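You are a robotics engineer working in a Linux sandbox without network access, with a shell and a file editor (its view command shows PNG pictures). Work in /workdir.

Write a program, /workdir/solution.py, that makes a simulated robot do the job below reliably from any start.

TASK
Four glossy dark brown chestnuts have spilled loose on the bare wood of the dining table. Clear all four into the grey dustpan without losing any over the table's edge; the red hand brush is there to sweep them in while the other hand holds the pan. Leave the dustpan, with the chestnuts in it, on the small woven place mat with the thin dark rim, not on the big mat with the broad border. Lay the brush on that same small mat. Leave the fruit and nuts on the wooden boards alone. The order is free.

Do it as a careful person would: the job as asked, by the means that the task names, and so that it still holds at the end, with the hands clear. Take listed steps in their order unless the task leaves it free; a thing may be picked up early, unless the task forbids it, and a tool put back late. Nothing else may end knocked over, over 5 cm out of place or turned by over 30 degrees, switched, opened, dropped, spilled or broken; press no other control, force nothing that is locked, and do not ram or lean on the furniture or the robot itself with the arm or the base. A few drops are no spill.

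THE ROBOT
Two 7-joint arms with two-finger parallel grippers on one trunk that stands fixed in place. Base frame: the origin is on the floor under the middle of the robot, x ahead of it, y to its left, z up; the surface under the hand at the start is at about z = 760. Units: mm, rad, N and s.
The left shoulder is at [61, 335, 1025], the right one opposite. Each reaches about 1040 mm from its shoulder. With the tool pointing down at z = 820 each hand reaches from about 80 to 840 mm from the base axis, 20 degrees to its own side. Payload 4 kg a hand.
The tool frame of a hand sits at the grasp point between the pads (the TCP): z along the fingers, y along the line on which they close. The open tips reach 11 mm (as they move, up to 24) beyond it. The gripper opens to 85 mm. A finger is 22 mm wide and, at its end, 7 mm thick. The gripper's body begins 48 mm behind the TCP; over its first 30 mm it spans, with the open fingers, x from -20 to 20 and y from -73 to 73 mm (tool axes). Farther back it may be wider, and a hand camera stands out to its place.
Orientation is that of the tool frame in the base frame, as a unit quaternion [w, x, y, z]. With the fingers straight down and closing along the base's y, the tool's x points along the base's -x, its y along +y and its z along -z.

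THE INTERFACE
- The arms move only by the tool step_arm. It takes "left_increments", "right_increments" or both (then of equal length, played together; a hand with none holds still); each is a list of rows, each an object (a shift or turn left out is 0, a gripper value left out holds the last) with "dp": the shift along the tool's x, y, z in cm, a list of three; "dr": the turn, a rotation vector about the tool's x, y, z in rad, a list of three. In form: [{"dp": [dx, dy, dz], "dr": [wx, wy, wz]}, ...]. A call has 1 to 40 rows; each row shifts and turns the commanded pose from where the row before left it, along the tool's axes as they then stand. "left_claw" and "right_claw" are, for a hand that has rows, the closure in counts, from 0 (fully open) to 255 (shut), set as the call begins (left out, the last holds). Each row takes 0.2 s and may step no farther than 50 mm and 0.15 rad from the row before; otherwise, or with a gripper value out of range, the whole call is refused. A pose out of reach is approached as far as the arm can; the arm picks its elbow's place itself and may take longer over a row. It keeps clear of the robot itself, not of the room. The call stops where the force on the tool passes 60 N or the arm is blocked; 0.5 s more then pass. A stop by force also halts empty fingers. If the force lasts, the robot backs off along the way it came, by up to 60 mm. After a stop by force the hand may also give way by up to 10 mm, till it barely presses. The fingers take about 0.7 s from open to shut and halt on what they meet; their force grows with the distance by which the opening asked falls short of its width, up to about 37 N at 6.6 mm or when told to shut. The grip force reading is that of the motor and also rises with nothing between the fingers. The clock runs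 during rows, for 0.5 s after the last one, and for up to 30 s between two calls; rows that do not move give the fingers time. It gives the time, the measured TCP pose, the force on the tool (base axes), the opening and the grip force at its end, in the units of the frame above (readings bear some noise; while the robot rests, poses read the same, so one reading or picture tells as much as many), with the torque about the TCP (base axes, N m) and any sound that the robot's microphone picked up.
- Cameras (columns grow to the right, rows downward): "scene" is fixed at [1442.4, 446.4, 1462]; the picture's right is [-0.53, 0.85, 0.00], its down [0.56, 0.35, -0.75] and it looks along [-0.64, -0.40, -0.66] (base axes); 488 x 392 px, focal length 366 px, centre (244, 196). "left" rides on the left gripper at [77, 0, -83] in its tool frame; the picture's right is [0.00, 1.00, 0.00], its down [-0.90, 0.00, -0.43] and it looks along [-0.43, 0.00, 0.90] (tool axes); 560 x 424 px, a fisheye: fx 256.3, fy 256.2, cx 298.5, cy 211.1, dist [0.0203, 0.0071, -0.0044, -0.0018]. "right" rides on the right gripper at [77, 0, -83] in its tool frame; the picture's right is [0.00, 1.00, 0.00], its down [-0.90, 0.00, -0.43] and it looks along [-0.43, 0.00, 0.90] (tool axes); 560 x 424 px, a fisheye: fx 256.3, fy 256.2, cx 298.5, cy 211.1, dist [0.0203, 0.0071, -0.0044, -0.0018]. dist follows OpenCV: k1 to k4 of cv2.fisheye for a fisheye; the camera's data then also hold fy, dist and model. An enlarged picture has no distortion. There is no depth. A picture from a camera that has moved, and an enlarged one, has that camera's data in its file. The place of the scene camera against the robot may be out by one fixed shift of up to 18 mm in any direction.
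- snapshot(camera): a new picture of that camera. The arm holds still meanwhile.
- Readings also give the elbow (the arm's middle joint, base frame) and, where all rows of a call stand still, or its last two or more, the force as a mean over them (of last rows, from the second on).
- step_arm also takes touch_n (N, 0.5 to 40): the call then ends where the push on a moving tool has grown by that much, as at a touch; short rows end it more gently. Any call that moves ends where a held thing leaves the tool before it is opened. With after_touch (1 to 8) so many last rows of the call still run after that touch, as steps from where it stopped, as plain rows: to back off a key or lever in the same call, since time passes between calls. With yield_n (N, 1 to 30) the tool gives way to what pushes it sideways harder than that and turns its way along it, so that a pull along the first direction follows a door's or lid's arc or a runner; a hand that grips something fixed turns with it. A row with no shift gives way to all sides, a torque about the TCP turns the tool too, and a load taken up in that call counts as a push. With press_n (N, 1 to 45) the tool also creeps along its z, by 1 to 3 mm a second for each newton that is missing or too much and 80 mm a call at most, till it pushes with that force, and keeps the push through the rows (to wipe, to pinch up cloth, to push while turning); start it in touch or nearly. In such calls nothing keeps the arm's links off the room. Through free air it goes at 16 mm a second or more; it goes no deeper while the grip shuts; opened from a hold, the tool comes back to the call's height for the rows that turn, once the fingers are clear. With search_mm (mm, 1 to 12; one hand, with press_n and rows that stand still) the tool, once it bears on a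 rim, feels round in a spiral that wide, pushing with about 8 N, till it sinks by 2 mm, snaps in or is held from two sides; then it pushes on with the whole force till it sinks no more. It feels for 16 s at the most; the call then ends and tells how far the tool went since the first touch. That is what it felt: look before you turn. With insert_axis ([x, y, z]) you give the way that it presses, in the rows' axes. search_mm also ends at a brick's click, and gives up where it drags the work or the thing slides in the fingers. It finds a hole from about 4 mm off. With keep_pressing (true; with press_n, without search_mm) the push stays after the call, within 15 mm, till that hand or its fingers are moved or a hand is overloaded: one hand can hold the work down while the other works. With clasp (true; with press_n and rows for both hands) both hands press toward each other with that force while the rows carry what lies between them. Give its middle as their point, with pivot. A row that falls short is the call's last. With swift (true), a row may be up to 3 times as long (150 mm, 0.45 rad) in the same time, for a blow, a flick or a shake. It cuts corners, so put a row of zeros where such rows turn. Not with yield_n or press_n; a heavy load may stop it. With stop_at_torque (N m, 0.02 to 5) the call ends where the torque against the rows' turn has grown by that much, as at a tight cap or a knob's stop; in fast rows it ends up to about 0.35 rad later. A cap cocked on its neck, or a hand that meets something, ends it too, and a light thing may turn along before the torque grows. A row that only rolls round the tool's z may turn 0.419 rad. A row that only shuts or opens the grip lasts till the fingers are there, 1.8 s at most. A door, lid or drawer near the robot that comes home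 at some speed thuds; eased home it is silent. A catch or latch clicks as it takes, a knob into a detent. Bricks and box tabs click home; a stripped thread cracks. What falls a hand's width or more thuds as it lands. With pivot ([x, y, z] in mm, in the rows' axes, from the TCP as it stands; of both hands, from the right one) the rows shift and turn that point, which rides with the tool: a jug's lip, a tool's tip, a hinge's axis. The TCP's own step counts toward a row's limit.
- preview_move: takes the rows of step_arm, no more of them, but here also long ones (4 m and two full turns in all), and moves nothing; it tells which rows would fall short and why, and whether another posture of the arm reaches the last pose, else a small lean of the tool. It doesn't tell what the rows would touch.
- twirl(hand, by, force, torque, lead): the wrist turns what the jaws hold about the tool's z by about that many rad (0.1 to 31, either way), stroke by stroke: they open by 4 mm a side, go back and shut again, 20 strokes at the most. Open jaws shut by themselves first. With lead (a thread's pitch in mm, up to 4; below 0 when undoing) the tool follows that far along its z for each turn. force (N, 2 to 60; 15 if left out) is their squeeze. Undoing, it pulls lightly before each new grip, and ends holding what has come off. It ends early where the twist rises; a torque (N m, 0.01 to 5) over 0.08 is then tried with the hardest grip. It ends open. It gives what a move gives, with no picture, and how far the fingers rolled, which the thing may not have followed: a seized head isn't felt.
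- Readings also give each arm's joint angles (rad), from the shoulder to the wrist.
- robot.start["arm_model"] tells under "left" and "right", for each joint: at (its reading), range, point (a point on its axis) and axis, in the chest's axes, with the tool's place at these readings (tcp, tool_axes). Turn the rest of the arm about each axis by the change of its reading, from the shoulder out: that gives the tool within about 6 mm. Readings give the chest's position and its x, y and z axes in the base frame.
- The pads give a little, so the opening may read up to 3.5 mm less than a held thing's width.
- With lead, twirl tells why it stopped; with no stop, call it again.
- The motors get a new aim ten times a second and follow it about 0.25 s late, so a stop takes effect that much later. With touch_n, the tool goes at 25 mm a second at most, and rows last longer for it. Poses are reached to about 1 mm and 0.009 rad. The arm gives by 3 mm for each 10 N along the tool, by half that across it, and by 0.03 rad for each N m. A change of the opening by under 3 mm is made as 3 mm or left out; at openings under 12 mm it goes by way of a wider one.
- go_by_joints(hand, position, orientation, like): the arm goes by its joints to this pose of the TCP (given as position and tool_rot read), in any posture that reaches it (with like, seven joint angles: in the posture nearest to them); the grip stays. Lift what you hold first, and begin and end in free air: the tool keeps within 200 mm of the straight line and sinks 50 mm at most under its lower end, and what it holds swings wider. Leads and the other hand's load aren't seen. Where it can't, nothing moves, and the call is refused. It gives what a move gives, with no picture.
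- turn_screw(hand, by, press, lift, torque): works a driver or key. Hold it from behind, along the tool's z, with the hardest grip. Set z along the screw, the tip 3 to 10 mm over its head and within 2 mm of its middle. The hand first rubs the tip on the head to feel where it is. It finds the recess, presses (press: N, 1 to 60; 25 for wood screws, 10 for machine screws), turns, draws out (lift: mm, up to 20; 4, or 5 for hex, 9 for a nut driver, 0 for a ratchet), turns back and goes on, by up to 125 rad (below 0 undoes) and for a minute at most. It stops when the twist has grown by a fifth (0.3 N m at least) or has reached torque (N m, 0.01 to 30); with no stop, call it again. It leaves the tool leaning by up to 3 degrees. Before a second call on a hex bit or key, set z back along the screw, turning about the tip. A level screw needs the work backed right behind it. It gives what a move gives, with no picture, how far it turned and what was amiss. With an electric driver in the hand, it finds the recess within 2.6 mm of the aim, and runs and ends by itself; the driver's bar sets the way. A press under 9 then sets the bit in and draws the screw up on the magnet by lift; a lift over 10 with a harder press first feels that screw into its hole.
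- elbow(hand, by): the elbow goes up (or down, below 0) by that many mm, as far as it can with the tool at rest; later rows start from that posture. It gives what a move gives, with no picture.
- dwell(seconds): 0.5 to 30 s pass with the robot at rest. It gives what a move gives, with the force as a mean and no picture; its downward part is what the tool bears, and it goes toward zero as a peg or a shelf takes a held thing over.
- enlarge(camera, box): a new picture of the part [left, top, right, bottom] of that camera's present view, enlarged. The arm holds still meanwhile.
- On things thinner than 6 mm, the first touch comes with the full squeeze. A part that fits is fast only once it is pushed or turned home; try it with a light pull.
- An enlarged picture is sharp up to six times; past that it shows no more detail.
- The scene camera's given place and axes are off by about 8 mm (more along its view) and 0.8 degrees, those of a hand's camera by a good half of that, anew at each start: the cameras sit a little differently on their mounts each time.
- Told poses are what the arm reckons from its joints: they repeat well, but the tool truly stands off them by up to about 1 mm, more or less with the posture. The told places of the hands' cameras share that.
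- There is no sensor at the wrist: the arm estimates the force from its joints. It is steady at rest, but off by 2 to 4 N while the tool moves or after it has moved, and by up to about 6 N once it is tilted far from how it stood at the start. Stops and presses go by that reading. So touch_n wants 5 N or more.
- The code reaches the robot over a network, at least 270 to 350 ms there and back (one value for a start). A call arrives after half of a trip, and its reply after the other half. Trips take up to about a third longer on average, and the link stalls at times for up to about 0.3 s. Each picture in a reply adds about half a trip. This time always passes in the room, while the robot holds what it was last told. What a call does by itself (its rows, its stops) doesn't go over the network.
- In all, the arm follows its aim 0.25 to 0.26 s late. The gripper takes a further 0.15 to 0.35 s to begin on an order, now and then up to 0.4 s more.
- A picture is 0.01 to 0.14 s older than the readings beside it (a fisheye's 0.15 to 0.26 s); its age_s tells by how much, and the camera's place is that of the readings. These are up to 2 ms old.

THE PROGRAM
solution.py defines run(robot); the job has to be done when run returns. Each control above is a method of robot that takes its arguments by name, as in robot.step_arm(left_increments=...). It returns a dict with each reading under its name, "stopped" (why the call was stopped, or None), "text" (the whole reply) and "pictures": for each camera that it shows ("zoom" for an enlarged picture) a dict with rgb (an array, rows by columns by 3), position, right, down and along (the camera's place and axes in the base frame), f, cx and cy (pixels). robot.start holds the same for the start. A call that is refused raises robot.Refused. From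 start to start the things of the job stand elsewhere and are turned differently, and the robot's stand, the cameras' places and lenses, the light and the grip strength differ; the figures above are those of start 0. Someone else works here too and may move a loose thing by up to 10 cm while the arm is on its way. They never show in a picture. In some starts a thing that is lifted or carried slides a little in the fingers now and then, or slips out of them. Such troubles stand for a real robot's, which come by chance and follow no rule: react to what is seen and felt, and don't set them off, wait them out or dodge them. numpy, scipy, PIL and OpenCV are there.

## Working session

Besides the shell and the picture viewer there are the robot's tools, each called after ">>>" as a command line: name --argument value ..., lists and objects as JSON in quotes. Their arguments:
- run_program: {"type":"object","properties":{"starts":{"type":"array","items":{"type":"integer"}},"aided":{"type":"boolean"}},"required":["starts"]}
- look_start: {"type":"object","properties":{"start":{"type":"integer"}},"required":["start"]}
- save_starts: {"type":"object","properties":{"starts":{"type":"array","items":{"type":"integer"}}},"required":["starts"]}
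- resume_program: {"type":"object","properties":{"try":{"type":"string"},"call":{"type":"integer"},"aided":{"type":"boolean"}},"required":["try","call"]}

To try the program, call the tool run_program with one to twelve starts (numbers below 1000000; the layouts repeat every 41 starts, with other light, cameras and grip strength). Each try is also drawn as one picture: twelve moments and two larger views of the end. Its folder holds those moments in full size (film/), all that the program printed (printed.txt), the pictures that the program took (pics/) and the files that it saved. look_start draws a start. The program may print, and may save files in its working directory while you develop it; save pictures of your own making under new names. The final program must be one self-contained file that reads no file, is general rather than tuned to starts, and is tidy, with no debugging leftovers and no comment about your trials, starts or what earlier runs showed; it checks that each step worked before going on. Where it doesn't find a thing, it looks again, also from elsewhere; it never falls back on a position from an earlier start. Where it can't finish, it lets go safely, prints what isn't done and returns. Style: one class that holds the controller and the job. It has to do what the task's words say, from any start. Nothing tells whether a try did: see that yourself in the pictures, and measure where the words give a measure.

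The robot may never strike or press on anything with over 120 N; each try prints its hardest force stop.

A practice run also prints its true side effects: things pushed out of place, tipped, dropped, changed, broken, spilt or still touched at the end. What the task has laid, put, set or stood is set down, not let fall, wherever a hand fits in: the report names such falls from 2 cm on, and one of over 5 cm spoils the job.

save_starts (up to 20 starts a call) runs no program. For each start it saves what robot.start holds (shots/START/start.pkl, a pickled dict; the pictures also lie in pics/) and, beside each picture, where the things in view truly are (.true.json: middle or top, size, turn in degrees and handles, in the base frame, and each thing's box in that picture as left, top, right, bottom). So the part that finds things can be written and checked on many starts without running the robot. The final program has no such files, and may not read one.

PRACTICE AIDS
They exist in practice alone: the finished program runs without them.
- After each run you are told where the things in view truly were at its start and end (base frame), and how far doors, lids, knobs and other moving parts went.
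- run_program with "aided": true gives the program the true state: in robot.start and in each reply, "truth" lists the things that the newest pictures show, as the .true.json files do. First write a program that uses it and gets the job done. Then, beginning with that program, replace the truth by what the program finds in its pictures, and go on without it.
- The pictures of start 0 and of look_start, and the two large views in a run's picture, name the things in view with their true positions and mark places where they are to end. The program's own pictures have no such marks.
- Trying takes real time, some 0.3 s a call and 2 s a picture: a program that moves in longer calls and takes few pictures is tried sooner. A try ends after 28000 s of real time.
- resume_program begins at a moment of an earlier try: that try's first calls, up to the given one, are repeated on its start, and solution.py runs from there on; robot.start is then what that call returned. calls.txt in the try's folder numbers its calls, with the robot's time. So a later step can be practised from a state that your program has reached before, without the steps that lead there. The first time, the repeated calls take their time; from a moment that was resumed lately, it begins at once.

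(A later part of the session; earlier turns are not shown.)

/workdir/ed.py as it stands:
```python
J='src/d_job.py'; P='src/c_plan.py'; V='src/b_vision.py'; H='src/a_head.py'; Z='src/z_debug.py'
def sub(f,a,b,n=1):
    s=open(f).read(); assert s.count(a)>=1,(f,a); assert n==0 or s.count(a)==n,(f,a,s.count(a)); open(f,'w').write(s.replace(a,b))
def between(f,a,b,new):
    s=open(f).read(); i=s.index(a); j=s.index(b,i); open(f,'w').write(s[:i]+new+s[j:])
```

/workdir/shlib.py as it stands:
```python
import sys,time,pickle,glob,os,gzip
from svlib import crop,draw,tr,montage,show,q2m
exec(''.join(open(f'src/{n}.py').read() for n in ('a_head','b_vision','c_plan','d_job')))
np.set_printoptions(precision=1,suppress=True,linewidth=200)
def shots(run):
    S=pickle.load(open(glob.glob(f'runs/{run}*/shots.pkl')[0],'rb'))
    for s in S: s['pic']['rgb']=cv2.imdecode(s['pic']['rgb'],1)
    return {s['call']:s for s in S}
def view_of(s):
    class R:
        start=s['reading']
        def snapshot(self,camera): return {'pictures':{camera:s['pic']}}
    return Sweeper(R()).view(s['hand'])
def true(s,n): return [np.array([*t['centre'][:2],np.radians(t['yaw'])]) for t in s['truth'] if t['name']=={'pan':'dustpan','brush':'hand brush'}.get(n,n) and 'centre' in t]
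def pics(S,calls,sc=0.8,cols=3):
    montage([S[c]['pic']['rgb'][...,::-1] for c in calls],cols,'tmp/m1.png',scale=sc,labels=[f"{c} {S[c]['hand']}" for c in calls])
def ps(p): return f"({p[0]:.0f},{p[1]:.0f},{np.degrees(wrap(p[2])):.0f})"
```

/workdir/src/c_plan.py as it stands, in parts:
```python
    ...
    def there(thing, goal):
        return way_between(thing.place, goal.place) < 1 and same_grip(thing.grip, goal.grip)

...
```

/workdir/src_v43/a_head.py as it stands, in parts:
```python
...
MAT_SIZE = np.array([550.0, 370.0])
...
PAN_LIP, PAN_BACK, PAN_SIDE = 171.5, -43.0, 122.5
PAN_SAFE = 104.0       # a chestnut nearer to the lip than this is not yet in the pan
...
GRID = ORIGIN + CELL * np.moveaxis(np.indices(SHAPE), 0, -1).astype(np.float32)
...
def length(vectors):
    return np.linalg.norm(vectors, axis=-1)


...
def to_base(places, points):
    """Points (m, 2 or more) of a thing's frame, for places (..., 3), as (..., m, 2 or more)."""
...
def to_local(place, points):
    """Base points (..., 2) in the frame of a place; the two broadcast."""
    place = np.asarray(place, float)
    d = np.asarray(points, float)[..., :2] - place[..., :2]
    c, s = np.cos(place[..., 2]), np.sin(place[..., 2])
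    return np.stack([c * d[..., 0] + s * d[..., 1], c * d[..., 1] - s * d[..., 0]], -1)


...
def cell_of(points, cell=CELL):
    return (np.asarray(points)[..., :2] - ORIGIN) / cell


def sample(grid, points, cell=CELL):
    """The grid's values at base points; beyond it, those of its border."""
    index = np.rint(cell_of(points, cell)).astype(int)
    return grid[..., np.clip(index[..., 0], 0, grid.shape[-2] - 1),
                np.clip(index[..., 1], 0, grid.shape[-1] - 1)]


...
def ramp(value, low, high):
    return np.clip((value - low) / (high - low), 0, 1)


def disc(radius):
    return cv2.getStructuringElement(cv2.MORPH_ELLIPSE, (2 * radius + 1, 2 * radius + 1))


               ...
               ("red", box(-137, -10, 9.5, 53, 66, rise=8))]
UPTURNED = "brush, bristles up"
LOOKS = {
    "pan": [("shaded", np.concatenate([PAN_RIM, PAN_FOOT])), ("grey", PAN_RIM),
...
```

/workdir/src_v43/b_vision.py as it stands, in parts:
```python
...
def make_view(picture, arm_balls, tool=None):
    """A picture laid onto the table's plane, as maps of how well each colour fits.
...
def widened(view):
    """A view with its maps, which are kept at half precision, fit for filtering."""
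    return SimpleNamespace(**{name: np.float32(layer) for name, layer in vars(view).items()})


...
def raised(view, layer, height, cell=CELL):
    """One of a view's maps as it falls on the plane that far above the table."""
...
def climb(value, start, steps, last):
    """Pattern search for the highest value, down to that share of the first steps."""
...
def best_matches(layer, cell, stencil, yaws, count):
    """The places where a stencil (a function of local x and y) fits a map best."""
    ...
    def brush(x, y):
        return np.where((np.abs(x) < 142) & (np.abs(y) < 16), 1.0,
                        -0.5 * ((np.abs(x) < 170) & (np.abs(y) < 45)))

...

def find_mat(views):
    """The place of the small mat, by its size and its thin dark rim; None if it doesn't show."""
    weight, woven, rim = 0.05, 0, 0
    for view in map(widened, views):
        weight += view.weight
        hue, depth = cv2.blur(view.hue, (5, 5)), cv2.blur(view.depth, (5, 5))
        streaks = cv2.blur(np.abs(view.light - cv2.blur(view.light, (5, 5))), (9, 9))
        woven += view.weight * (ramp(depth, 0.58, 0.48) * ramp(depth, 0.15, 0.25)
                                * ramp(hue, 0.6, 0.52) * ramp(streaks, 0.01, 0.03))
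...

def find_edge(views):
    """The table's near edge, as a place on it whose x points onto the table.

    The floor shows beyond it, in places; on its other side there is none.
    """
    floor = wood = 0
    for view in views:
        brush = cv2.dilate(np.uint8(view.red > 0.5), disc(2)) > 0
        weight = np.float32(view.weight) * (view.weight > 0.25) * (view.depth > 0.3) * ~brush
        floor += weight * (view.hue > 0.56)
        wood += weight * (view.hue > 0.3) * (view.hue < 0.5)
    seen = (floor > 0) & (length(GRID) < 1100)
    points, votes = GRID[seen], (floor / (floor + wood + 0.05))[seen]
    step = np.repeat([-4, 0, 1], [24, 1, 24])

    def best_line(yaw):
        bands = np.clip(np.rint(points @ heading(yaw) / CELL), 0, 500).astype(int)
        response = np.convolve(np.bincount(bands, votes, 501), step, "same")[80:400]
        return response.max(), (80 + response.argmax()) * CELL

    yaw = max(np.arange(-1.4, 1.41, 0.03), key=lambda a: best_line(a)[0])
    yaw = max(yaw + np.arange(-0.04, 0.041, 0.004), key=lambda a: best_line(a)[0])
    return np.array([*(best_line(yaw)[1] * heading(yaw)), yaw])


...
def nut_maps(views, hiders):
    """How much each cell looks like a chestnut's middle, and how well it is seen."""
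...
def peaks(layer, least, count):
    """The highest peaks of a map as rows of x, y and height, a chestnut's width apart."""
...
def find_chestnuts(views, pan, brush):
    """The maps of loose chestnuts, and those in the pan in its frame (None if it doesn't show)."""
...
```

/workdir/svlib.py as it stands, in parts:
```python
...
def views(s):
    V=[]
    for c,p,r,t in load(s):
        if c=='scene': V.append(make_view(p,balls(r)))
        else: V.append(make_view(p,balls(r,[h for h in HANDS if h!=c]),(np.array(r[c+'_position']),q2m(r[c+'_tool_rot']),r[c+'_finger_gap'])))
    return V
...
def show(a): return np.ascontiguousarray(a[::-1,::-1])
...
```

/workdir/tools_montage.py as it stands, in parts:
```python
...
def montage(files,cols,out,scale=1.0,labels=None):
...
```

```bash
cd /workdir && cut -c1-220 runs/046_start16419/log.txt | grep -v look_at | awk -F'[[ ]' '$2>=480 && $2<=1120' | head -90
```

```text
[482 c237] carry brush (558,-378,30) j[-1.   0.7 -1.   2.   0.8  0.6  0.1]
[482 c237] stroke sag -0.7
[482 c239] glance ok  (682,-368) (442,-322) load (43,-43) (73,-30)
[482 c239] follow PbP
[493 c242] carry pan (850,-200,-60) j[ 0.3  1.3 -0.4  0.7 -0.2  0.6  0.9]
[499 c244] lower ok sag 1.4
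[504 c247] carry brush (550,-375,30)(525,-400,30)(525,-475,30)(600,-500,30)(631,-458,30) j[-1.   0.9 -1.   1.6  0.8  0.8  0.3]
[510 c249] lower ok sag -1.1
[523 c253] carry pan (850,-225,-45)(750,-200,0)(575,-200,0)(550,-200,-45)(543,-186,-60) j[ 0.6  0.7 -0.1  2.   0.7 -0.4 -0.3]
[528 c255] lower ok sag 0.9
[528 c257] glance ok  (680,-372) (442,-322) load (47,-44) (74,-28)
[528 c257] stroke IN 1 cost 1006 (631,-458,30)->(540,-300,30)
[544 c263] carry brush (606,-412,30) j[-0.9  0.8 -1.   1.8  0.8  0.7  0.2]
[544 c263] stroke sag -1.1
[544 c265] glance ok  (442,-322) load (42,-44) (71,-29) (-11,13)
[544 c265] follow bP.b.
[555 c268] carry brush (600,-525,0) j[-0.9  0.8 -0.7  1.8  0.7  0.5 -0.2]
[558 c270] lower ok sag 1.6
[568 c273] carry pan (600,-225,-45)(869,-280,-30) j[ 0.7  1.3 -0.   0.5  0.2  0.5 -0.3]
[574 c275] lower ok sag 2.0
[574 c275] release pan sag 2
[598 c282] carry brush (575,-275,45)(700,-125,45)(729,-109,45) j[-0.2  1.  -0.9  1.3  0.8  0.9  0.1]
[603 c284] lower ok sag 2.3
[603 c284] release brush sag 2
[610 c287] let_go 
[658 c313] survey pan(870,-286,-31) brush(728,-111,44) nuts (440,-322) load (43,-43) (-24,31) (74,-27) mat(876,-272,-45) edge(340,-342,-45)
[658 c313] follow b.Bp
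[658 c313] take brush:r(-46, 0)+0(728,-111,44)
[674 c317] EXC in glance RuntimeError("a chestnut isn't where it was") | pan(870,-286,-31) brush(729,-112,44) nuts (440,-322) (440,-322) load (44,-45) (79,-30)
[674 c317] let_go 
[725 c344] survey pan(870,-286,-31) brush(726,-113,44) nuts (440,-322) load (-24,31) (43,-43) (72,-29) mat(876,-272,135) edge(340,-342,-45)
[725 c344] follow b.Bp
[725 c344] take brush:r(-46, 0)+0(726,-113,44)
[742 c348] EXC in glance RuntimeError("a chestnut isn't where it was") | pan(870,-286,-31) brush(728,-113,44) nuts (440,-322) (440,-322) load (44,-45) (78,-28)
[742 c348] let_go 
[792 c375] survey pan(871,-287,-31) brush(726,-113,44) nuts (440,-322) load (41,-43) (-25,28) (73,-27) mat(876,-272,135) edge(340,-342,-45)
[792 c375] follow b.Bp
[792 c375] take brush:r(-46, 0)+0(726,-113,44)
[809 c379] EXC in glance RuntimeError("a chestnut isn't where it was") | pan(871,-287,-31) brush(728,-113,44) nuts (440,-322) (440,-322) load (45,-44) (78,-30)
[809 c379] let_go 
[862 c406] survey pan(870,-286,-31) brush(726,-113,44) nuts (440,-322) load (43,-43) (72,-29) (-25,27) mat(876,-272,135) edge(337,-342,-45)
[862 c406] follow b.Bp
[862 c406] take brush:r(60, 0)+0.5(726,-113,44)
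[879 c410] glance ok  (440,-322) load (43,-43) (72,-29) (-25,27)
[887 c414] glance ok  (440,-322) load (43,-43) (72,-29) (-25,27)
[897 c417] carry brush (550,-275,60)(500,-400,0)(425,-400,-45) j[ 0.2  0.5  0.2  2.3 -1.3 -0.3  0.6]
[900 c419] lower ok sag 1.2
[900 c419] release brush sag 1
[917 c423] take brush:l(-49, 0)+0.3(426,-400,-45)
[927 c427] glance ok  (440,-320) load (43,-43) (72,-29) (-25,27)
[936 c431] glance ok  (440,-320) load (43,-43) (72,-29) (-25,27)
[943 c434] carry brush (375,-325,-105)(412,-222,-105) j[ 0.6  0.9 -0.5  1.3  0.1  0.8  0.9]
[943 c434] take pan:r(-85, 0)+0.35(870,-286,-31)
[951 c438] glance ok  (440,-320) load (38,-46) (66,-29) (-20,27)
[959 c442] glance ok  (440,-320) load (38,-46) (66,-29) (-20,27)
[974 c446] carry pan (450,-600,60) j[-1.5  1.1 -1.   1.5  0.5  1.1  1.6]
[977 c448] lower ok sag 1.0
[977 c450] glance ok  (440,-318) load (38,-46) (66,-29) (-20,27)
[977 c450] stroke gather 1 cost 1745 (412,-222,-105)->(535,-255,-105)
[990 c456] carry brush (506,-247,-105) j[ 0.6  1.1 -0.4  0.9  0.1  1.1  1. ]
[990 c456] stroke sag 0.0
[990 c458] glance ok  (538,-345) load (38,-46) (66,-29) (-20,27)
[990 c458] follow B.Bp
[1000 c461] carry brush (525,-200,-105)(525,-175,-90)(550,-175,-75)(525,-250,-45) j[ 0.9  0.9  0.   1.2  0.   0.7 -0.1]
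[1004 c463] lower ok sag 1.0
[1004 c463] release brush sag 1
[1010 c466] take brush:l(-54, 0)+0.7(525,-250,-45)
[1017 c470] glance ok  (535,-345) load (70,-26) (39,-41) (-13,24)
[1026 c474] EXC in glance RuntimeError("a chestnut isn't where it was") | pan(450,-601,60) brush(523,-248,-46) nuts (535,-342) (535,-345) load (70,-26) (34,-47)
[1026 c474] let_go 
[1026 c474] release brush sag 0
[1034 c477] release pan sag 1
[1089 c504] survey pan(444,-603,60) brush(525,-250,-45) nuts (535,-348) load (42,-46) (-24,22) (72,-29) mat(876,-272,135) edge(340,-342,-45)
[1089 c504] follow pB
[1089 c504] take pan:r(-85, 0)+0.35(444,-603,60)
[1103 c508] glance ok  (535,-348) load (43,-45) (76,-29) (-19,23)
[1111 c512] glance ok  (535,-348) load (43,-45) (76,-29) (-19,23)
[1115 c515] carry pan (450,-600,45) j[-1.2  0.7 -0.2  1.7 -0.4  0.8  2.1]
[1119 c517] lower ok sag 0.8
[1119 c517] take brush:l(-54, 0)+0.7(525,-250,-45)
```

```bash
cd /workdir && grep -n -B3 "isn't where" runs/046_start205{17,03}/log.txt | cut -c1-250; python3 - <<'E'
from shlib import *
S=shots('046_start20538'); S2=shots('046_start16419')
print([c for c in S if 185<c<195])
montage([S[192]['pic']['rgb'][...,::-1],S2[317]['pic']['rgb'][...,::-1],S2[474]['pic']['rgb'][...,::-1]],3,'tmp/m1.png',scale=0.85,labels=['192','317','474'])
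s=S[192]; v=view_of(s); T=s['things']
score,support,load=find_chestnuts([v],T['pan'].place,T['brush'])
for p in [(515,-422),(835,-598),(518,-175)]:
    print(p,sample(score,np.array(p)),sample(cv2.dilate(score,disc(3)),np.array(p)),sample(support,np.array(p)))
print(peaks(score*(to_local([487,1,0],GRID)[...,0]>5),0.2,8))
E
```

```text
runs/046_start20517/log.txt-99-[550 c243] glance ok  (491,-297) load (74,-52) (79,23) (84,-17)
runs/046_start20517/log.txt-100-[550 c243] follow b
runs/046_start20517/log.txt-101-[556 c246] carry brush (388,-370,60) j[-0.1  0.4  0.2  2.2 -0.2  0.5 -1.6]
runs/046_start20517/log.txt:102:[556 c248] EXC in glance RuntimeError("a chestnut isn't where it was") | pan(700,-251,-90) brush(387,-370,60) nuts (491,-297) load (84,23) (74,-52) (87,-15)
--
runs/046_start20503/log.txt-133-[817 c362] glance ok  (575,-205) load (68,7) (71,46) (95,54)
runs/046_start20503/log.txt-134-[826 c366] glance ok  (575,-205) load (68,7) (71,46) (95,54)
runs/046_start20503/log.txt-135-[833 c369] carry brush (750,-350,90)(675,-350,150)(619,-272,165) j[-0.1  0.9 -0.3  1.1  0.2  1.1 -0.5]
runs/046_start20503/log.txt:136:[833 c371] EXC in glance RuntimeError("a chestnut isn't where it was") | pan(634,13,-105) brush(620,-271,165) nuts (575,-205) (575,-205) load (74,8) (67,42)
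[188, 192]
(515, -422) 0.0 0.4076552 0.0
(835, -598) 0.6481269 0.6481269 0.534225
(518, -175) 0.5431573 0.7515258 0.4936142
[[ 517.5 -165.     0.8]
 [ 615.  -142.5    0.7]
 [ 835.  -597.5    0.6]
 [ 830.  -572.5    0.5]
 [ 527.5 -415.     0.5]
 [ 870.  -705.     0.3]
 [ 492.5 -507.5    0.3]
 [ 505.  -427.5    0.2]]
```

View /workdir/tmp/m1.png

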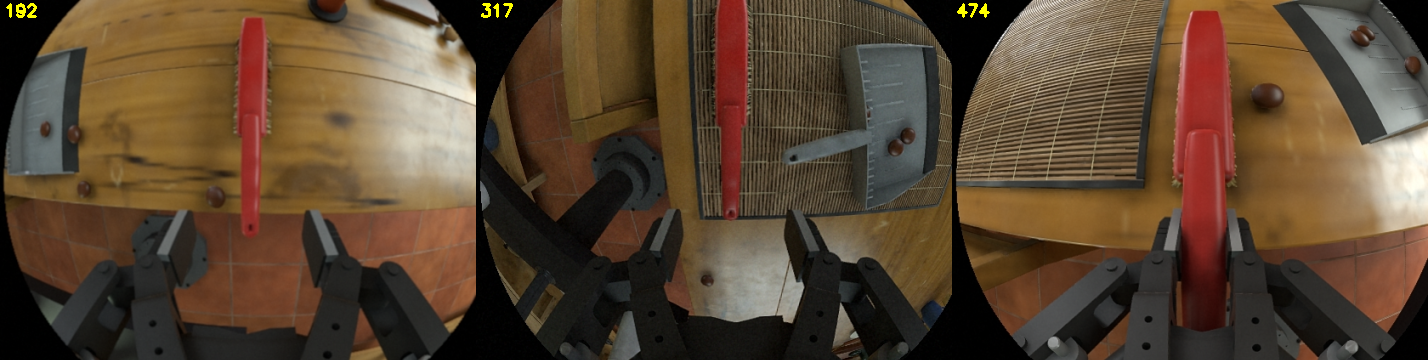

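```bash
cd /workdir && python3 - <<'E'
from shlib import *
A=shots('046_start20517'); B=shots('046_start20503')
ims=[];lab=[]
for S,cs,p in ((A,(247,248),(491,-297)),(B,(370,371),(575,-205))):
    V=[view_of(S[c]) for c in cs]; T=S[cs[-1]]['things']
    score,support,load=find_chestnuts(V,T['pan'].place,T['brush'])
    print(load,sample(cv2.dilate(score,disc(3)),np.array(p)),sample(support,np.array(p)))
    sc,su=nut_maps(V,[("walls",T['pan'].place),(T['brush'].look,T['brush'].place)])
    P=peaks(sc,0.12,10); print(np.column_stack([P[:,:2],100*P[:,2],to_local(T['pan'].place,P)]))
    for c in cs: ims.append(S[c]['pic']['rgb'][...,::-1]); lab.append(str(c))
montage(ims,4,'tmp/m1.png',scale=0.7,labels=lab)
E
```

```text
[[ 84.4  22.5]
 [ 74.3 -52.4]
 [ 86.9 -15. ]] 0.09976065 0.2550354
[[ 722.5 -335.    66.    84.4   22.5]
 [ 647.5 -325.    63.7   74.3  -52.4]
 [ 310.  -370.    61.4  118.8 -390. ]
 [ 685.  -337.5   57.    86.9  -15. ]
 [ 205.  -475.    53.3  223.6 -495.2]
 [ 512.5 -160.    47.3  -90.9 -187.2]
 [ 240.  -440.    47.1  188.7 -460.1]
 [ 470.  -212.5   42.9  -38.4 -229.8]
 [ 297.5 -347.5   41.9   96.3 -402.5]
 [ 285.  -325.    30.9   73.8 -414.9]]
[[73.9  8. ]
 [67.4 42.5]] 0.0 0.0
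[[ 622.5  -60.    64.5   73.9    8. ]
 [ 657.5  -62.5   57.2   67.4   42.5]
 [ 475.   167.5   50.9 -108.7 -192.4]
 [ 470.  -550.    42.3  586.5  -15.2]
 [ 490.  -532.5   41.   564.5   -0.3]
 [ 475.   105.    38.2  -48.3 -176.6]
 [ 380.  -185.    37.3  256.3 -194.9]
 [ 352.5   25.    36.6   60.2 -274.7]
 [ 442.5  150.    34.   -83.6 -219.4]
 [ 422.5  120.    30.1  -49.5 -231.2]]
```

View /workdir/tmp/m1.png

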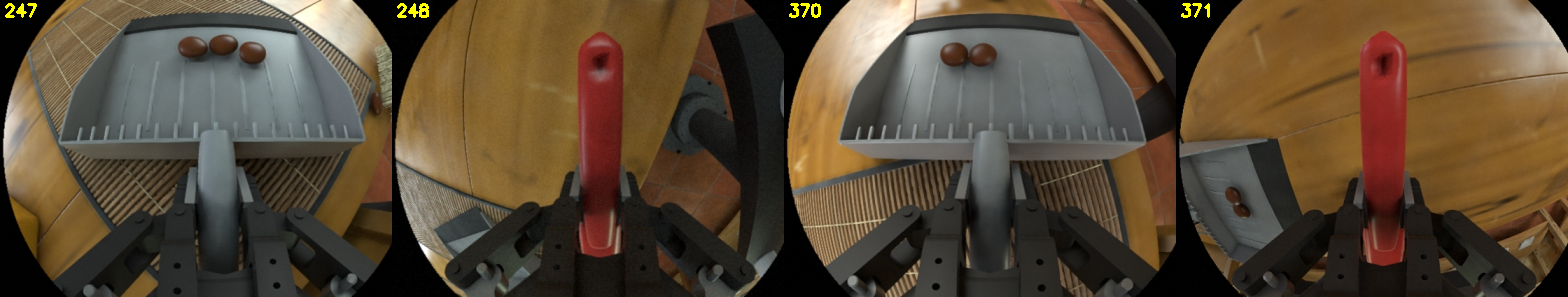

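```bash
cd /workdir && cut -c1-200 runs/046_start20503/log.txt | grep -v "look_at\|lower ok\|release" | awk -F'[[ ]' '$2>=560 && $2<=1010' | head -70
```

```text
[565 c256] carry brush (600,-25,-75)(607,-50,-75) j[ 0.4  0.8 -0.1  1.4 -0.2  0.7  1. ]
[572 c261] carry pan (656,-400,60) j[-1.   1.1 -0.6  1.4 -0.4  0.9  2. ]
[576 c265] glance ok  (690,-148) (578,-202) (518,-325) load (70,5)
[576 c265] stroke gather 1 cost 788 (607,-50,-75)->(729,-17,-75)
[589 c271] carry brush (701,-25,-75) j[ 0.3  1.  -0.1  1.  -0.2  1.   1.1]
[589 c271] stroke sag 1.2
[589 c273] glance ok  (790,-125) (578,-202) (518,-325) load (70,5)
[589 c273] follow Bp
[599 c276] carry brush (700,0,-75)(700,25,-60)(725,25,-45)(791,-64,-30) j[ 0.6  1.1  0.3  0.7 -0.3  1.   0.2]
[607 c281] carry pan (703,-336,60) j[-0.8  1.1 -0.6  1.4 -0.4  0.8  1.9]
[611 c285] glance ok  (575,-205) (790,-122) (518,-325) load (69,4)
[611 c285] stroke IN 1 cost 584 (791,-64,-30)->(699,-222,-30)
[626 c291] carry brush (765,-111,-30) j[ 0.6  1.1  0.3  0.7 -0.3  1.   0.1]
[626 c291] stroke sag 1.2
[626 c293] glance ok  (575,-205) (518,-325) load (69,39) (66,-0)
[626 c293] follow B.B.p.Pb.b
[652 c296] carry brush (775,-100,-30) j[ 0.6  1.2  0.3  0.6 -0.3  1.1  0.1]
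[664 c301] take brush:l(-54, 0)+0.7(776,-100,-30)
[671 c305] glance ok  (518,-325) (575,-205) load (68,35) (67,-3)
[679 c309] glance ok  (518,-325) (575,-205) load (68,35) (67,-3)
[686 c312] carry brush (900,150,30) j[ 0.7  1.3  0.8  0.7 -0.2  0.9 -1. ]
[712 c321] carry pan (775,-250,0)(775,-225,-15)(725,-150,-30) j[ 0.1  1.2 -1.1  1.6 -1.3 -1.5  0.9]
[731 c327] take pan:l(-85, 0)+0.75(724,-149,-30)
[740 c331] glance ok  (515,-325) (575,-205) load (65,4) (70,45)
[749 c335] glance ok  (515,-325) (575,-205) load (68,7) (71,46) (95,54)
[757 c338] carry pan (700,0,-90)(634,14,-105) j[-0.4  1.6 -1.5  1.   0.7  1.3  1.4]
[766 c342] take brush:r(-54, 0)+0.7(899,150,30)
[774 c346] glance ok  (515,-325) (575,-205) load (68,7) (71,46) (95,54)
[784 c350] glance ok  (515,-325) (575,-205) load (68,7) (71,46) (95,54)
[794 c353] carry brush (900,25,45)(750,-325,75) j[-0.6  1.3 -0.8  0.9  0.   1.2  1.6]
[804 c358] take brush:r(-46, 0)-0(749,-325,75)
[817 c362] glance ok  (575,-205) load (68,7) (71,46) (95,54)
[826 c366] glance ok  (575,-205) load (68,7) (71,46) (95,54)
[833 c369] carry brush (750,-350,90)(675,-350,150)(619,-272,165) j[-0.1  0.9 -0.3  1.1  0.2  1.1 -0.5]
[833 c371] EXC in glance RuntimeError("a chestnut isn't where it was") | pan(634,13,-105) brush(620,-271,165) nuts (575,-205) (575,-205) load (74,8) (67,42)
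[833 c371] let_go 
[838 c374] carry brush (650,-300,165) j[-0.1  1.  -0.3  1.   0.2  1.2 -0.4]
[885 c402] survey pan(640,22,-104) brush(654,-303,165) nuts (578,-202) (518,-325) load (69,41) (66,11) mat(811,229,180) edge(487,-1,-0)
[885 c402] follow Pb
[899 c403] take pan:l(-85, 0)+0.75(640,22,-104)
[908 c407] glance ok  (578,-202) (518,-325) load (72,40) (70,8)
[916 c411] glance ok  (578,-202) (518,-325) load (75,43) (71,8)
[920 c414] carry pan (640,22,-104) j[-0.2  1.2 -0.6  0.9 -0.2  1.2  1.9]
[924 c416] take brush:r(-46, 0)-0(654,-303,165)
[931 c420] glance CHANGED  (825,-590) (578,-202) load (75,43) (71,8)
[931 c420] follow b
[931 c420] take brush:r(-46, 0)-0(651,-300,165)
[938 c425] glance ok  (825,-590) (578,-202) load (75,43) (71,8)
[946 c429] glance ok  (825,-590) (578,-202) load (75,43) (71,8)
[950 c432] carry brush (628,-270,166) j[ 0.1  0.9 -0.   1.1  0.   1.1 -0.3]
[954 c436] glance ok  (825,-590) (578,-202) load (73,8) (69,43) (92,54)
[954 c436] stroke IN 1 cost 230 (628,-270,166)->(674,-86,166)
[970 c442] carry brush (643,-213,166) j[ 0.2  1.  -0.   1.  -0.   1.2 -0.4]
[970 c442] stroke sag -0.2
[970 c444] glance ok  (825,-590) load (90,-18) (76,45) (69,12)
[970 c444] follow P.b.
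[982 c447] carry pan (761,259,-0) j[-0.4  1.  -1.   2.  -0.9 -0.9  1.2]
```

```bash
cd /workdir && cat > svs.py <<'E'
# usage: svs.py PART -> chestnut candidates of every recorded survey
from shlib import *
import re
part=int(sys.argv[1]); out=[]
runs=sorted(d[5:] for p in ('040','042','046') for d in glob.glob(f'runs/{p}_*') if os.path.exists(d+'/shots.pkl'))
for run in runs[part::2]:
    S=shots(run); begin=0; n=0
    for l in open(f'runs/{run}/log.txt'):
        m=re.match(r'\[\d+ c(\d+)\] (\w+) (.*)',l)
        if not m: continue
        c,k,r=int(m.group(1)),m.group(2),m.group(3)
        if k=='let_go': begin=c
        if k=='survey':
            n+=1
            if n>6 and 'nuts  load' not in r: continue
            g=lambda name: np.array([float(x) for x in re.search(name+r'\((-?\d+),(-?\d+),(-?\d+)\)',r).groups()])*[1,1,np.pi/180]
            look=re.search(r'(brush[a-z, ]*)\(',r).group(1)
            V=[view_of(S[x]) for x in S if begin<x<=c]
            sc,su=nut_maps(V,[("walls",g('pan')),(look,g(look))]); E=g('edge')
            sc[(to_local(E,GRID)[...,0]<5)|(length(GRID)>1150)]=0
            P=peaks(sc,0.2,9); L=to_local(g('pan'),P); ins=(L[:,0]>PAN_BACK)&(L[:,0]<PAN_SAFE)&(np.abs(L[:,1])<PAN_SIDE)
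            out.append((run,c,np.column_stack([P,ins,to_local(E,P)[:,0]])))
pickle.dump(out,open(f'tmp/svs_{part}.pkl','wb'))
E
(python3 svs.py 0 & python3 svs.py 1; wait); python3 - <<'E'
import pickle,numpy as np
O=sorted(sum((pickle.load(open(f'tmp/svs_{p}.pkl','rb')) for p in (0,1)),[]),key=lambda o:o[:2])
print(len(O))
for run,c,A in O:
    if not len(A): continue
    k=np.argsort(-A[:,2]-0.2*A[:,3]); A=A[k]; v=A[:,2]+0.2*A[:,3]
    gap=v[3]-(v[4] if len(v)>4 else 0.2) if len(v)>3 else -1
    if gap<0.25: print(run[:3],run[9:],c,f'gap {gap:.2f}',' '.join(f"{'P' if a[3] else 'e' if a[4]<40 else 'l'}{a[2]:.2f}" + ('' if a[3] or i<3 else f"({a[0]:.0f},{a[1]:.0f})") for i,a in enumerate(A[:6])))
E
```

```text
83
040 12317 239 gap 0.18 P0.81 P0.81 P0.69 e0.67(270,-455) l0.49(212,-970) l0.41(200,-992)
040 12317 399 gap 0.23 P0.80 P0.79 P0.71 e0.74(408,-432) l0.51(212,-968) l0.42(200,-990)
040 12319 195 gap 0.19 P0.86 l0.82 l0.72 l0.69(522,-330) l0.49(320,-855) l0.46(460,-1045)
040 12322 26 gap 0.13 l0.84 l0.73 l0.69 l0.65(710,315) l0.52(1118,202) l0.39(995,250)
040 12324 434 gap 0.20 P0.66 P0.54 P0.53 P0.45 l0.45(250,-920) l0.40(212,-1042)
042 16422 27 gap 0.20 l0.85 l0.73 l0.72 l0.70(705,322) l0.50(1115,200) l0.45(1125,225)
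042 16422 95 gap 0.17 l0.81 l0.73 l0.72 l0.69(705,322) l0.52(1115,200) l0.43(992,255)
042 16422 377 gap 0.19 P0.73 P0.67 P0.64 P0.49 l0.50(1115,202) l0.45(1128,225)
046 16419 406 gap 0.24 P0.79 P0.73 l0.83 P0.49 l0.46(310,-858) l0.43(265,-972)
```

```bash
cd /workdir && ls runs/046_start20538 runs/046_start20538/film; ls runs/046_start20538/pics | head -5; ls shots | wc -l; ls shots | head -50 | tr '\n' ' '; ls shots/7 shots/7/pics; cat shots/7/pics/*scene.json | head -30; python3 -c "
import cv2,glob
for f in sorted(glob.glob('runs/046_start20538/film/*'))[:3]: print(f,cv2.imread(f).shape if f.endswith('png') else '')"
```

```text
runs/046_start20538:
calls.txt
film
film.png
log.txt
moves.txt
pics
plans.pkl.gz
printed.txt
shots.pkl
solution.py

runs/046_start20538/film:
00_0s.png
01_29s.png
02_91s.png
03_128s.png
04_165s.png
05_230s.png
06_301s.png
07_437s.png
08_543s.png
09_672s.png
10_940s.png
11_999s.png
000_left.json
000_left.png
000_right.json
000_right.png
000_scene.json
44
0 1 10 11 12 13 14 15 16 17 18 19 2 20 21 22 23 24 25 26 27 28 29 3 30 31 32 33 34 35 36 37 38 39 4 40 41 5 58 6 60 7 8 9 shots/7:
pics
start.pkl

shots/7/pics:
000_left.json
000_left.png
000_left.true.json
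000_right.json
000_right.png
000_right.true.json
000_scene.json
000_scene.png
000_scene.true.json
{"position": [1246.0, 373.7, 1693.3], "right": [-0.6151, 0.7885, 0.0], "down": [0.6643, 0.5182, -0.5386], "along": [-0.4247, -0.3313, -0.8426], "f": 323.7, "cx": 244.0, "cy": 196.0, "age_s": 0.11}runs/046_start20538/film/00_0s.png (400, 640, 3)
runs/046_start20538/film/01_29s.png (400, 640, 3)
runs/046_start20538/film/02_91s.png (400, 640, 3)
```

```bash
cd /workdir && python3 - <<'E'
from svlib import montage
import cv2,glob
fs=sorted(glob.glob('runs/04[026]_*/pics/000_scene.png'))
fs=[f for f in fs if int(f.split('start')[1].split('/')[0])%41 in (17,19,22,24)][:6]+fs[::4][:6]
montage([cv2.imread(f) for f in fs],4,'tmp/m1.png',scale=0.72,labels=[f[5:19] for f in fs])
E
```

```text
(no output)
```

View /workdir/tmp/m1.png

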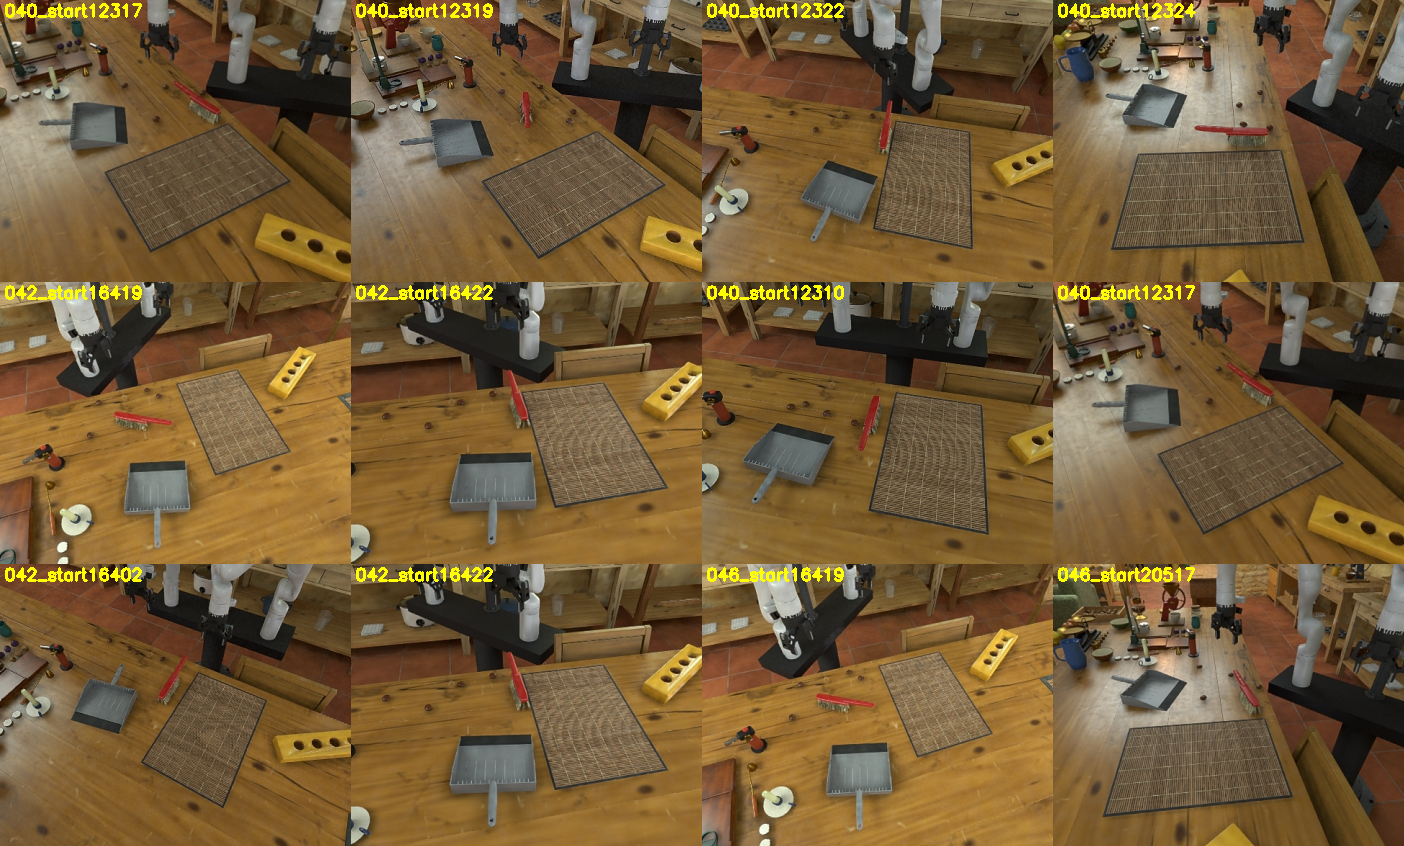

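```bash
cd /workdir && cat > tmp/x.py <<'E'
from ed import *
between(V,'def find_mat(views):','def find_edge(views):','''def mat_maps(views):
    """How much each cell looks woven, and how much like a thin dark rim at three sharpnesses."""
    weight, woven, rim = 0.05, 0, 0
    for view in map(widened, views):
        weight += view.weight
        hue, depth = cv2.blur(view.hue, (5, 5)), cv2.blur(view.depth, (5, 5))
        streaks = cv2.blur(np.abs(view.light - cv2.blur(view.light, (5, 5))), (9, 9))
        woven += view.weight * (ramp(depth, 0.58, 0.48) * ramp(depth, 0.15, 0.25)
                                * ramp(hue, 0.6, 0.52) * ramp(streaks, 0.01, 0.03))
        smooth = cv2.GaussianBlur(view.light, (0, 0), 1.0)
        groove = cv2.morphologyEx(smooth, cv2.MORPH_BLACKHAT, disc(4))
        rim += view.weight * ramp(groove, 0.1, 0.5) * ramp(view.depth, 0.5, 0.3)
    return np.float32(woven / weight), [cv2.GaussianBlur(np.float32(rim / weight), (0, 0), sigma)
                                        for sigma in (6, 2.5, 1)]


def on_rim(layer, place):
    """A map's mean along each side of the mat."""
    cells = cell_of(to_base(place, MAT_RIM)).T
    return ndimage.map_coordinates(layer, cells, order=1).reshape(4, -1).mean(1)


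def fit_rim(rims, place):
    for rim in rims:
        place, _ = climb(lambda p: on_rim(rim, p).sum(), place, np.diag([8, 8, 0.03]), 0.05)
    return place


def find_mat(views):
    """The place of the small mat, by its size and its thin dark rim; None if it doesn't show."""
    def stencil(x, y):
        beyond = np.maximum(np.abs(x) - MAT_SIZE[0] / 2, np.abs(y) - MAT_SIZE[1] / 2)
        return np.where(beyond < 0, 1.0, -1.5 * (beyond < 35))

    (woven, rims), fits = mat_maps(views), []
    coarse = raised(views[0], cv2.blur(woven, (4, 4)), 0, 10.0)
    for place in best_matches(coarse, 10.0, stencil, np.arange(36) * np.pi / 36, 4):
        place = fit_rim(rims, place)
        inside = sample(woven, to_base(place, 0.7 * MAT_RIM)).mean()
        fits.append((np.sort(on_rim(rims[-1], place))[1:].mean() * min(inside, 0.5), place))
    value, place = max(fits, key=lambda fit: fit[0])
    return place if value > 0.06 else None


def track_mat(view, place):
    """The place of the mat in one view, near where it was, and how well its rim shows there."""
    rims = mat_maps([view])[1]
    fits = [fit_rim(rims, place + shift) for shift in
            itertools.product((-55, 0, 55), (-55, 0, 55), (-0.15, 0, 0.15))]
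    best = max(fits, key=lambda fit: on_rim(rims[-1], fit).sum())
    return best, on_rim(rims[-1], best), on_rim(rims[-1], place)


''')
sub(H,'''UPTURNED = "brush, bristles up"
''','''MAT_RIM = (MAT_SIZE / 2 - 4) * np.concatenate([np.linspace(a, b, 60) for a, b in (
    ((-1, -1), (1, -1)), ((1, -1), (1, 1)), ((1, 1), (-1, 1)), ((-1, 1), (-1, -1)))])
UPTURNED = "brush, bristles up"
''')
E
python3 - < tmp/x.py; cat > tmp/mt.py <<'E'
from shlib import *
import json,re
part=int(sys.argv[1])
for d in sorted(glob.glob('runs/04[0126]_*')+glob.glob('runs/029_*'))[part::2]:
    cam=json.load(open(d+'/pics/000_scene.json')); pic={k:np.array(v) if isinstance(v,list) else v for k,v in cam.items()}
    pic['rgb']=cv2.imread(d+'/pics/000_scene.png')[...,::-1]
    if not os.path.exists(d+'/log.txt'): 
        M=find_mat([make_view(pic,[])])
        if M is None: print(d,'no mat'); continue
    else: M=np.array([float(x) for x in re.search(r'mat\((-?\d+),(-?\d+),(-?\d+)\)',open(d+'/log.txt').read()).groups()])*[1,1,np.pi/180]
    t0=time.time(); ref,q,_=track_mat(make_view(pic,[]),M); dt=time.time()-t0
    o=f'{d[5:8]}:{d[14:]} off {length(ref[:2]-M[:2]):.0f} q{np.round(q*100).astype(int)} {dt:.1f}s |'
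    h,w=pic['rgb'].shape[:2]; ref=None
    for f in sorted(glob.glob(d+'/film/*.png')):
        im=cv2.imread(f)[...,::-1]; W=round(w*400/h); im=cv2.resize(im[:,(640-W)//2:(640-W)//2+W],(w,h),interpolation=cv2.INTER_AREA)
        p,q,q0=track_mat(make_view({**pic,'rgb':im},[]),M if ref is None else ref)
        if ref is None: ref=p; continue
        s=length(to_base(p,MAT_RIM)-to_base(ref,MAT_RIM)).max()
        o+=f' {s:.0f}'+(f'({q.mean()*100:.0f}/{q0.mean()*100:.0f})' if s>8 else '')
    print(o,flush=True)
E
(python3 - 0 < tmp/mt.py > tmp/o0.txt 2>&1 & python3 - 1 < tmp/mt.py > tmp/o1.txt 2>&1; wait); sort tmp/o0.txt tmp/o1.txt
```

```text
  File "<stdin>", line 5, in <module>
  File "<stdin>", line 5, in <module>
FileNotFoundError: [Errno 2] No such file or directory: 'runs/029_start8206/pics/000_scene.json'
FileNotFoundError: [Errno 2] No such file or directory: 'runs/029_start8212/pics/000_scene.json'
Traceback (most recent call last):
Traceback (most recent call last):
```

```bash
cd /workdir && sed -i "s/+glob.glob('runs\/029_\*')//" tmp/mt.py && (python3 - 0 < tmp/mt.py > tmp/o0.txt 2>&1 & python3 - 1 < tmp/mt.py > tmp/o1.txt 2>&1; wait); sort tmp/o0.txt tmp/o1.txt; df -h . | tail -1
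```

```text
040:12310 off 21 q[28 49 44 11] 0.3s | 0 0 1 0 0 1 0 0 0 4 0
040:12313 off 19 q[24 14  4  6] 0.3s | 0 0 0 0 0 2 76(5/5) 76(5/5) 45(5/5) 0 0
040:12315 off 8 q[28 43 31  0] 0.2s | 0 0 0 0 2 0 0 0 0 0 0
040:12316 off 33 q[46 30  2  1] 0.3s | 7 3 7 7 7 3 7 12(11/11) 10(9/9) 7 7
040:12317 off 28 q[40  1 12 34] 0.3s | 1 1 1 1 1 1 1 1 1 1 1
040:12319 off 4 q[44 10 26 37] 0.2s | 2 2 1 1 1 2 2 2 2 2 1
040:12322 off 13 q[33 44 39  2] 0.3s | 0 0 1 1 0 0 1 0 0 0 1
040:12324 off 6 q[21 30 53 40] 0.2s | 0 0 1 1 1 2 1 1 1 1 1
041:16420 off 0 q[25  3 31 35] 0.2s | 0 0 0 0 1 1 1 1 0 1 1
041:16427 off 0 q[30 19  3  3] 0.2s | 3 3 3 26(5/6) 4 3 3 3 3 3 0
041:16428 off 0 q[32 32 22  1] 0.2s | 11(17/14) 11(17/14) 11(17/13) 11(18/14) 12(14/10) 11(14/10) 11(14/10) 11(14/10) 11(17/10) 12(15/11) 12(24/21)
041:16431 off 0 q[26 47 39  5] 0.2s | 0 0 0 0 1 1 2 2 1 0 0
041:16435 off 0 q[33 20 10 15] 0.2s | 1 2 2 4 2 2 2 1 2 1 0
041:16436 off 0 q[14  2 26 28] 0.2s | 3 3 2 2 2 2 1 1 1 1 3
041:16437 off 0 q[37 46 45 14] 0.2s | 1 1 1 0 0 1 0 0 0 0 0
042:16402 off 42 q[37  1 21 40] 0.2s | 1 1 1 1 1 1 1 1 1 1 0
042:16405 off 3 q[13 37 37  0] 0.2s | 2 2 0 2 4 3 3 3 0 0 0
042:16418 off 14 q[35 49 48  1] 0.3s | 1 2 1 1 1 1 1 1 1 1 0
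042:16419 off 9 q[ 7  1 16 22] 0.3s | 1 1 2 1 2 1 1 152(10/1) 152(10/1) 152(10/1) 151(17/1)
042:16422 off 13 q[36 42 33  3] 0.2s | 1 1 1 1 1 1 1 1 1 1 1
042:16429 off 7 q[37 45 42 13] 0.2s | 1 1 0 3 2 2 1 0 0 0 0
042:16437 off 15 q[37 46 45 14] 0.2s | 1 1 1 1 1 1 1 1 1 1 0
042:16438 off 25 q[31 31 13  3] 0.2s | 2 5 2 2 2 2 2 5 4 3 2
046:16419 off 9 q[ 7  1 16 22] 0.2s | 1 1 1 3 1 1 1 1 1 1 1
046:16429 off 7 q[37 45 42 13] 0.2s | 1 0 0 0 2 0 1 1 2 1 0
046:20503 off 14 q[33 38 15  2] 0.2s | 1 1 1 1 1 1 1 2 1 2 1
046:20510 off 8 q[27 41 39  7] 0.2s | 1 1 1 1 1 1 1 1 1 2 2
046:20517 off 20 q[53  4  2 23] 0.3s | 4 4 12(19/14) 11(18/14) 12(18/14) 12(18/11) 12(18/11) 11(19/14) 11(19/13) 11(18/12) 7
046:20529 off 14 q[27 41 25  1] 0.2s | 1 1 0 1 4 3 3 3 3 0 0
046:20533 off 23 q[36 43 33  3] 0.2s | 1 1 1 4 2 2 2 2 3 4 1
046:20538 off 21 q[35 46 49  8] 0.2s | 1 1 1 1 1 209(24/3) 33(24/0) 35(22/0) 34(25/0) 35(24/0) 36(27/0)
runs/041_start16430 no mat
/dev/vda        252G  4.7G   77G   6% /
```

```bash
cd /workdir && cat > tmp/mt2.py <<'E'
from shlib import *
import json,re
part=int(sys.argv[1])
def track_mat(view, place):
    view=widened(view)
    groove = cv2.morphologyEx(cv2.GaussianBlur(view.light, (0, 0), 1.0), cv2.MORPH_BLACKHAT, disc(5))
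    rim = np.float32(ramp(groove, 0.08, 0.4) * ramp(view.depth, 0.66, 0.5) * (view.weight>0))
    rims=[cv2.GaussianBlur(rim,(0,0),s) for s in (6,2.5,1)]
    fits = [fit_rim(rims, place + shift) for shift in
            itertools.product((-55, 0, 55), (-55, 0, 55), (-0.15, 0, 0.15))]
    best = max(fits, key=lambda fit: on_rim(rims[-1], fit).sum())
    return best, on_rim(rims[-1], best), on_rim(rims[-1], place)
for d in sorted(glob.glob('runs/04[0126]_*'))[part::2]:
    cam=json.load(open(d+'/pics/000_scene.json')); pic={k:np.array(v) if isinstance(v,list) else v for k,v in cam.items()}
    pic['rgb']=cv2.imread(d+'/pics/000_scene.png')[...,::-1]
    M=np.array([810,230,0.]) if not os.path.exists(d+'/log.txt') else np.array([float(x) for x in re.search(r'mat\((-?\d+),(-?\d+),(-?\d+)\)',open(d+'/log.txt').read()).groups()])*[1,1,np.pi/180]
    t0=time.time(); ref,q,_=track_mat(make_view(pic,[]),M); dt=time.time()-t0
    o=f'{d[5:8]}:{d[14:]} off {length(ref[:2]-M[:2]):.0f} q{np.round(q*100).astype(int)} |'
    h,w=pic['rgb'].shape[:2]; ref=None
    for f in sorted(glob.glob(d+'/film/*.png')):
        im=cv2.imread(f)[...,::-1]; W=round(w*400/h); im=cv2.resize(im[:,(640-W)//2:(640-W)//2+W],(w,h),interpolation=cv2.INTER_AREA)
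        p,q,q0=track_mat(make_view({**pic,'rgb':im},[]),M if ref is None else ref)
        if ref is None: ref=p; continue
        s=length(to_base(p,MAT_RIM)-to_base(ref,MAT_RIM)).max()
        o+=f' {s:.0f}'+(f'({q.mean()*100:.0f}/{q0.mean()*100:.0f})' if s>8 else '')
    print(o,flush=True)
E
(python3 - 0 < tmp/mt2.py > tmp/o0.txt 2>&1 & python3 - 1 < tmp/mt2.py > tmp/o1.txt 2>&1; wait); sort tmp/o0.txt tmp/o1.txt
```

```text
040:12310 off 22 q[64 74 73 47] | 0 0 0 0 0 0 0 0 0 4 1
040:12313 off 17 q[79 30 11 22] | 0 0 0 0 0 3 1 3 51(13/15) 0 0
040:12315 off 8 q[51 73 55  2] | 4 4 4 4 2 4 4 4 4 4 4
040:12316 off 38 q[67 41 40 27] | 2 3 2 2 2 2 7 1 6 3 3
040:12317 off 28 q[71  4 33 57] | 1 1 1 1 1 1 1 1 1 1 1
040:12319 off 5 q[72 38 54 54] | 1 1 1 1 1 1 2 2 1 2 1
040:12322 off 13 q[65 73 68  6] | 0 1 1 1 0 0 2 1 0 0 0
040:12324 off 6 q[48 51 81 72] | 1 1 1 1 2 2 1 1 1 1 1
041:16420 off 9 q[70 69 53 22] | 0 0 0 0 2 1 1 1 0 1 0
041:16427 off 37 q[70 40 29 16] | 3 3 2 3 4 4 4 4 4 3 2
041:16428 off 17 q[69 59 48  2] | 0 0 0 0 3 1 1 0 0 2 12(39/41)
041:16430 off 104 q[25 11 12 16] | 4 4 3 4 4 4 36(8/10) 43(8/10) 4 3 2
041:16431 off 21 q[53 77 60 17] | 0 0 1 1 2 2 2 3 1 0 0
041:16435 off 53 q[81 36 29 39] | 0 1 2 4 3 2 1 1 2 2 1
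041:16436 off 55 q[61 52 54 10] | 3 1 4 4 4 4 2 1 1 2 1
041:16437 off 16 q[69 73 71 50] | 1 1 1 1 1 1 1 1 1 1 0
042:16402 off 41 q[74  5 65 73] | 1 1 1 1 1 1 1 2 2 0 0
042:16405 off 3 q[35 65 63  1] | 0 0 0 0 4 3 3 0 0 0 0
042:16418 off 14 q[64 77 68  2] | 1 2 1 1 1 1 1 1 1 1 0
042:16419 off 8 q[49 24 59 56] | 0 0 0 0 1 1 1 152(24/3) 152(24/2) 152(24/4) 152(37/2)
042:16422 off 13 q[65 73 62 10] | 2 0 1 1 1 2 1 1 1 2 2
042:16429 off 7 q[80 76 78 60] | 1 2 0 3 1 1 1 0 0 0 0
042:16437 off 15 q[69 73 71 50] | 1 1 1 1 1 1 1 1 1 1 0
042:16438 off 26 q[81 51 50 19] | 2 4 2 1 4 2 3 3 4 2 2
046:16419 off 8 q[49 24 59 56] | 0 0 1 1 1 1 1 1 1 1 1
046:16429 off 7 q[80 76 78 60] | 1 1 0 0 3 0 1 2 3 3 0
046:20503 off 13 q[70 65 54 27] | 1 1 2 1 1 2 0 0 2 0 2
046:20510 off 9 q[62 67 68 42] | 1 1 1 1 1 1 1 1 1 1 1
046:20517 off 20 q[81 50 12 12] | 4 4 10(32/26) 10(32/26) 9(32/26) 12(31/21) 11(31/21) 10(32/25) 11(32/24) 11(31/22) 7
046:20529 off 14 q[61 70 56 19] | 1 1 1 1 2 3 3 2 2 1 1
046:20533 off 23 q[70 76 61 21] | 1 0 1 4 4 4 4 1 0 1 0
046:20538 off 23 q[74 60 79 47] | 3 3 3 3 3 209(44/5) 35(45/1) 38(39/1) 36(48/2) 36(45/1) 37(45/1)
```

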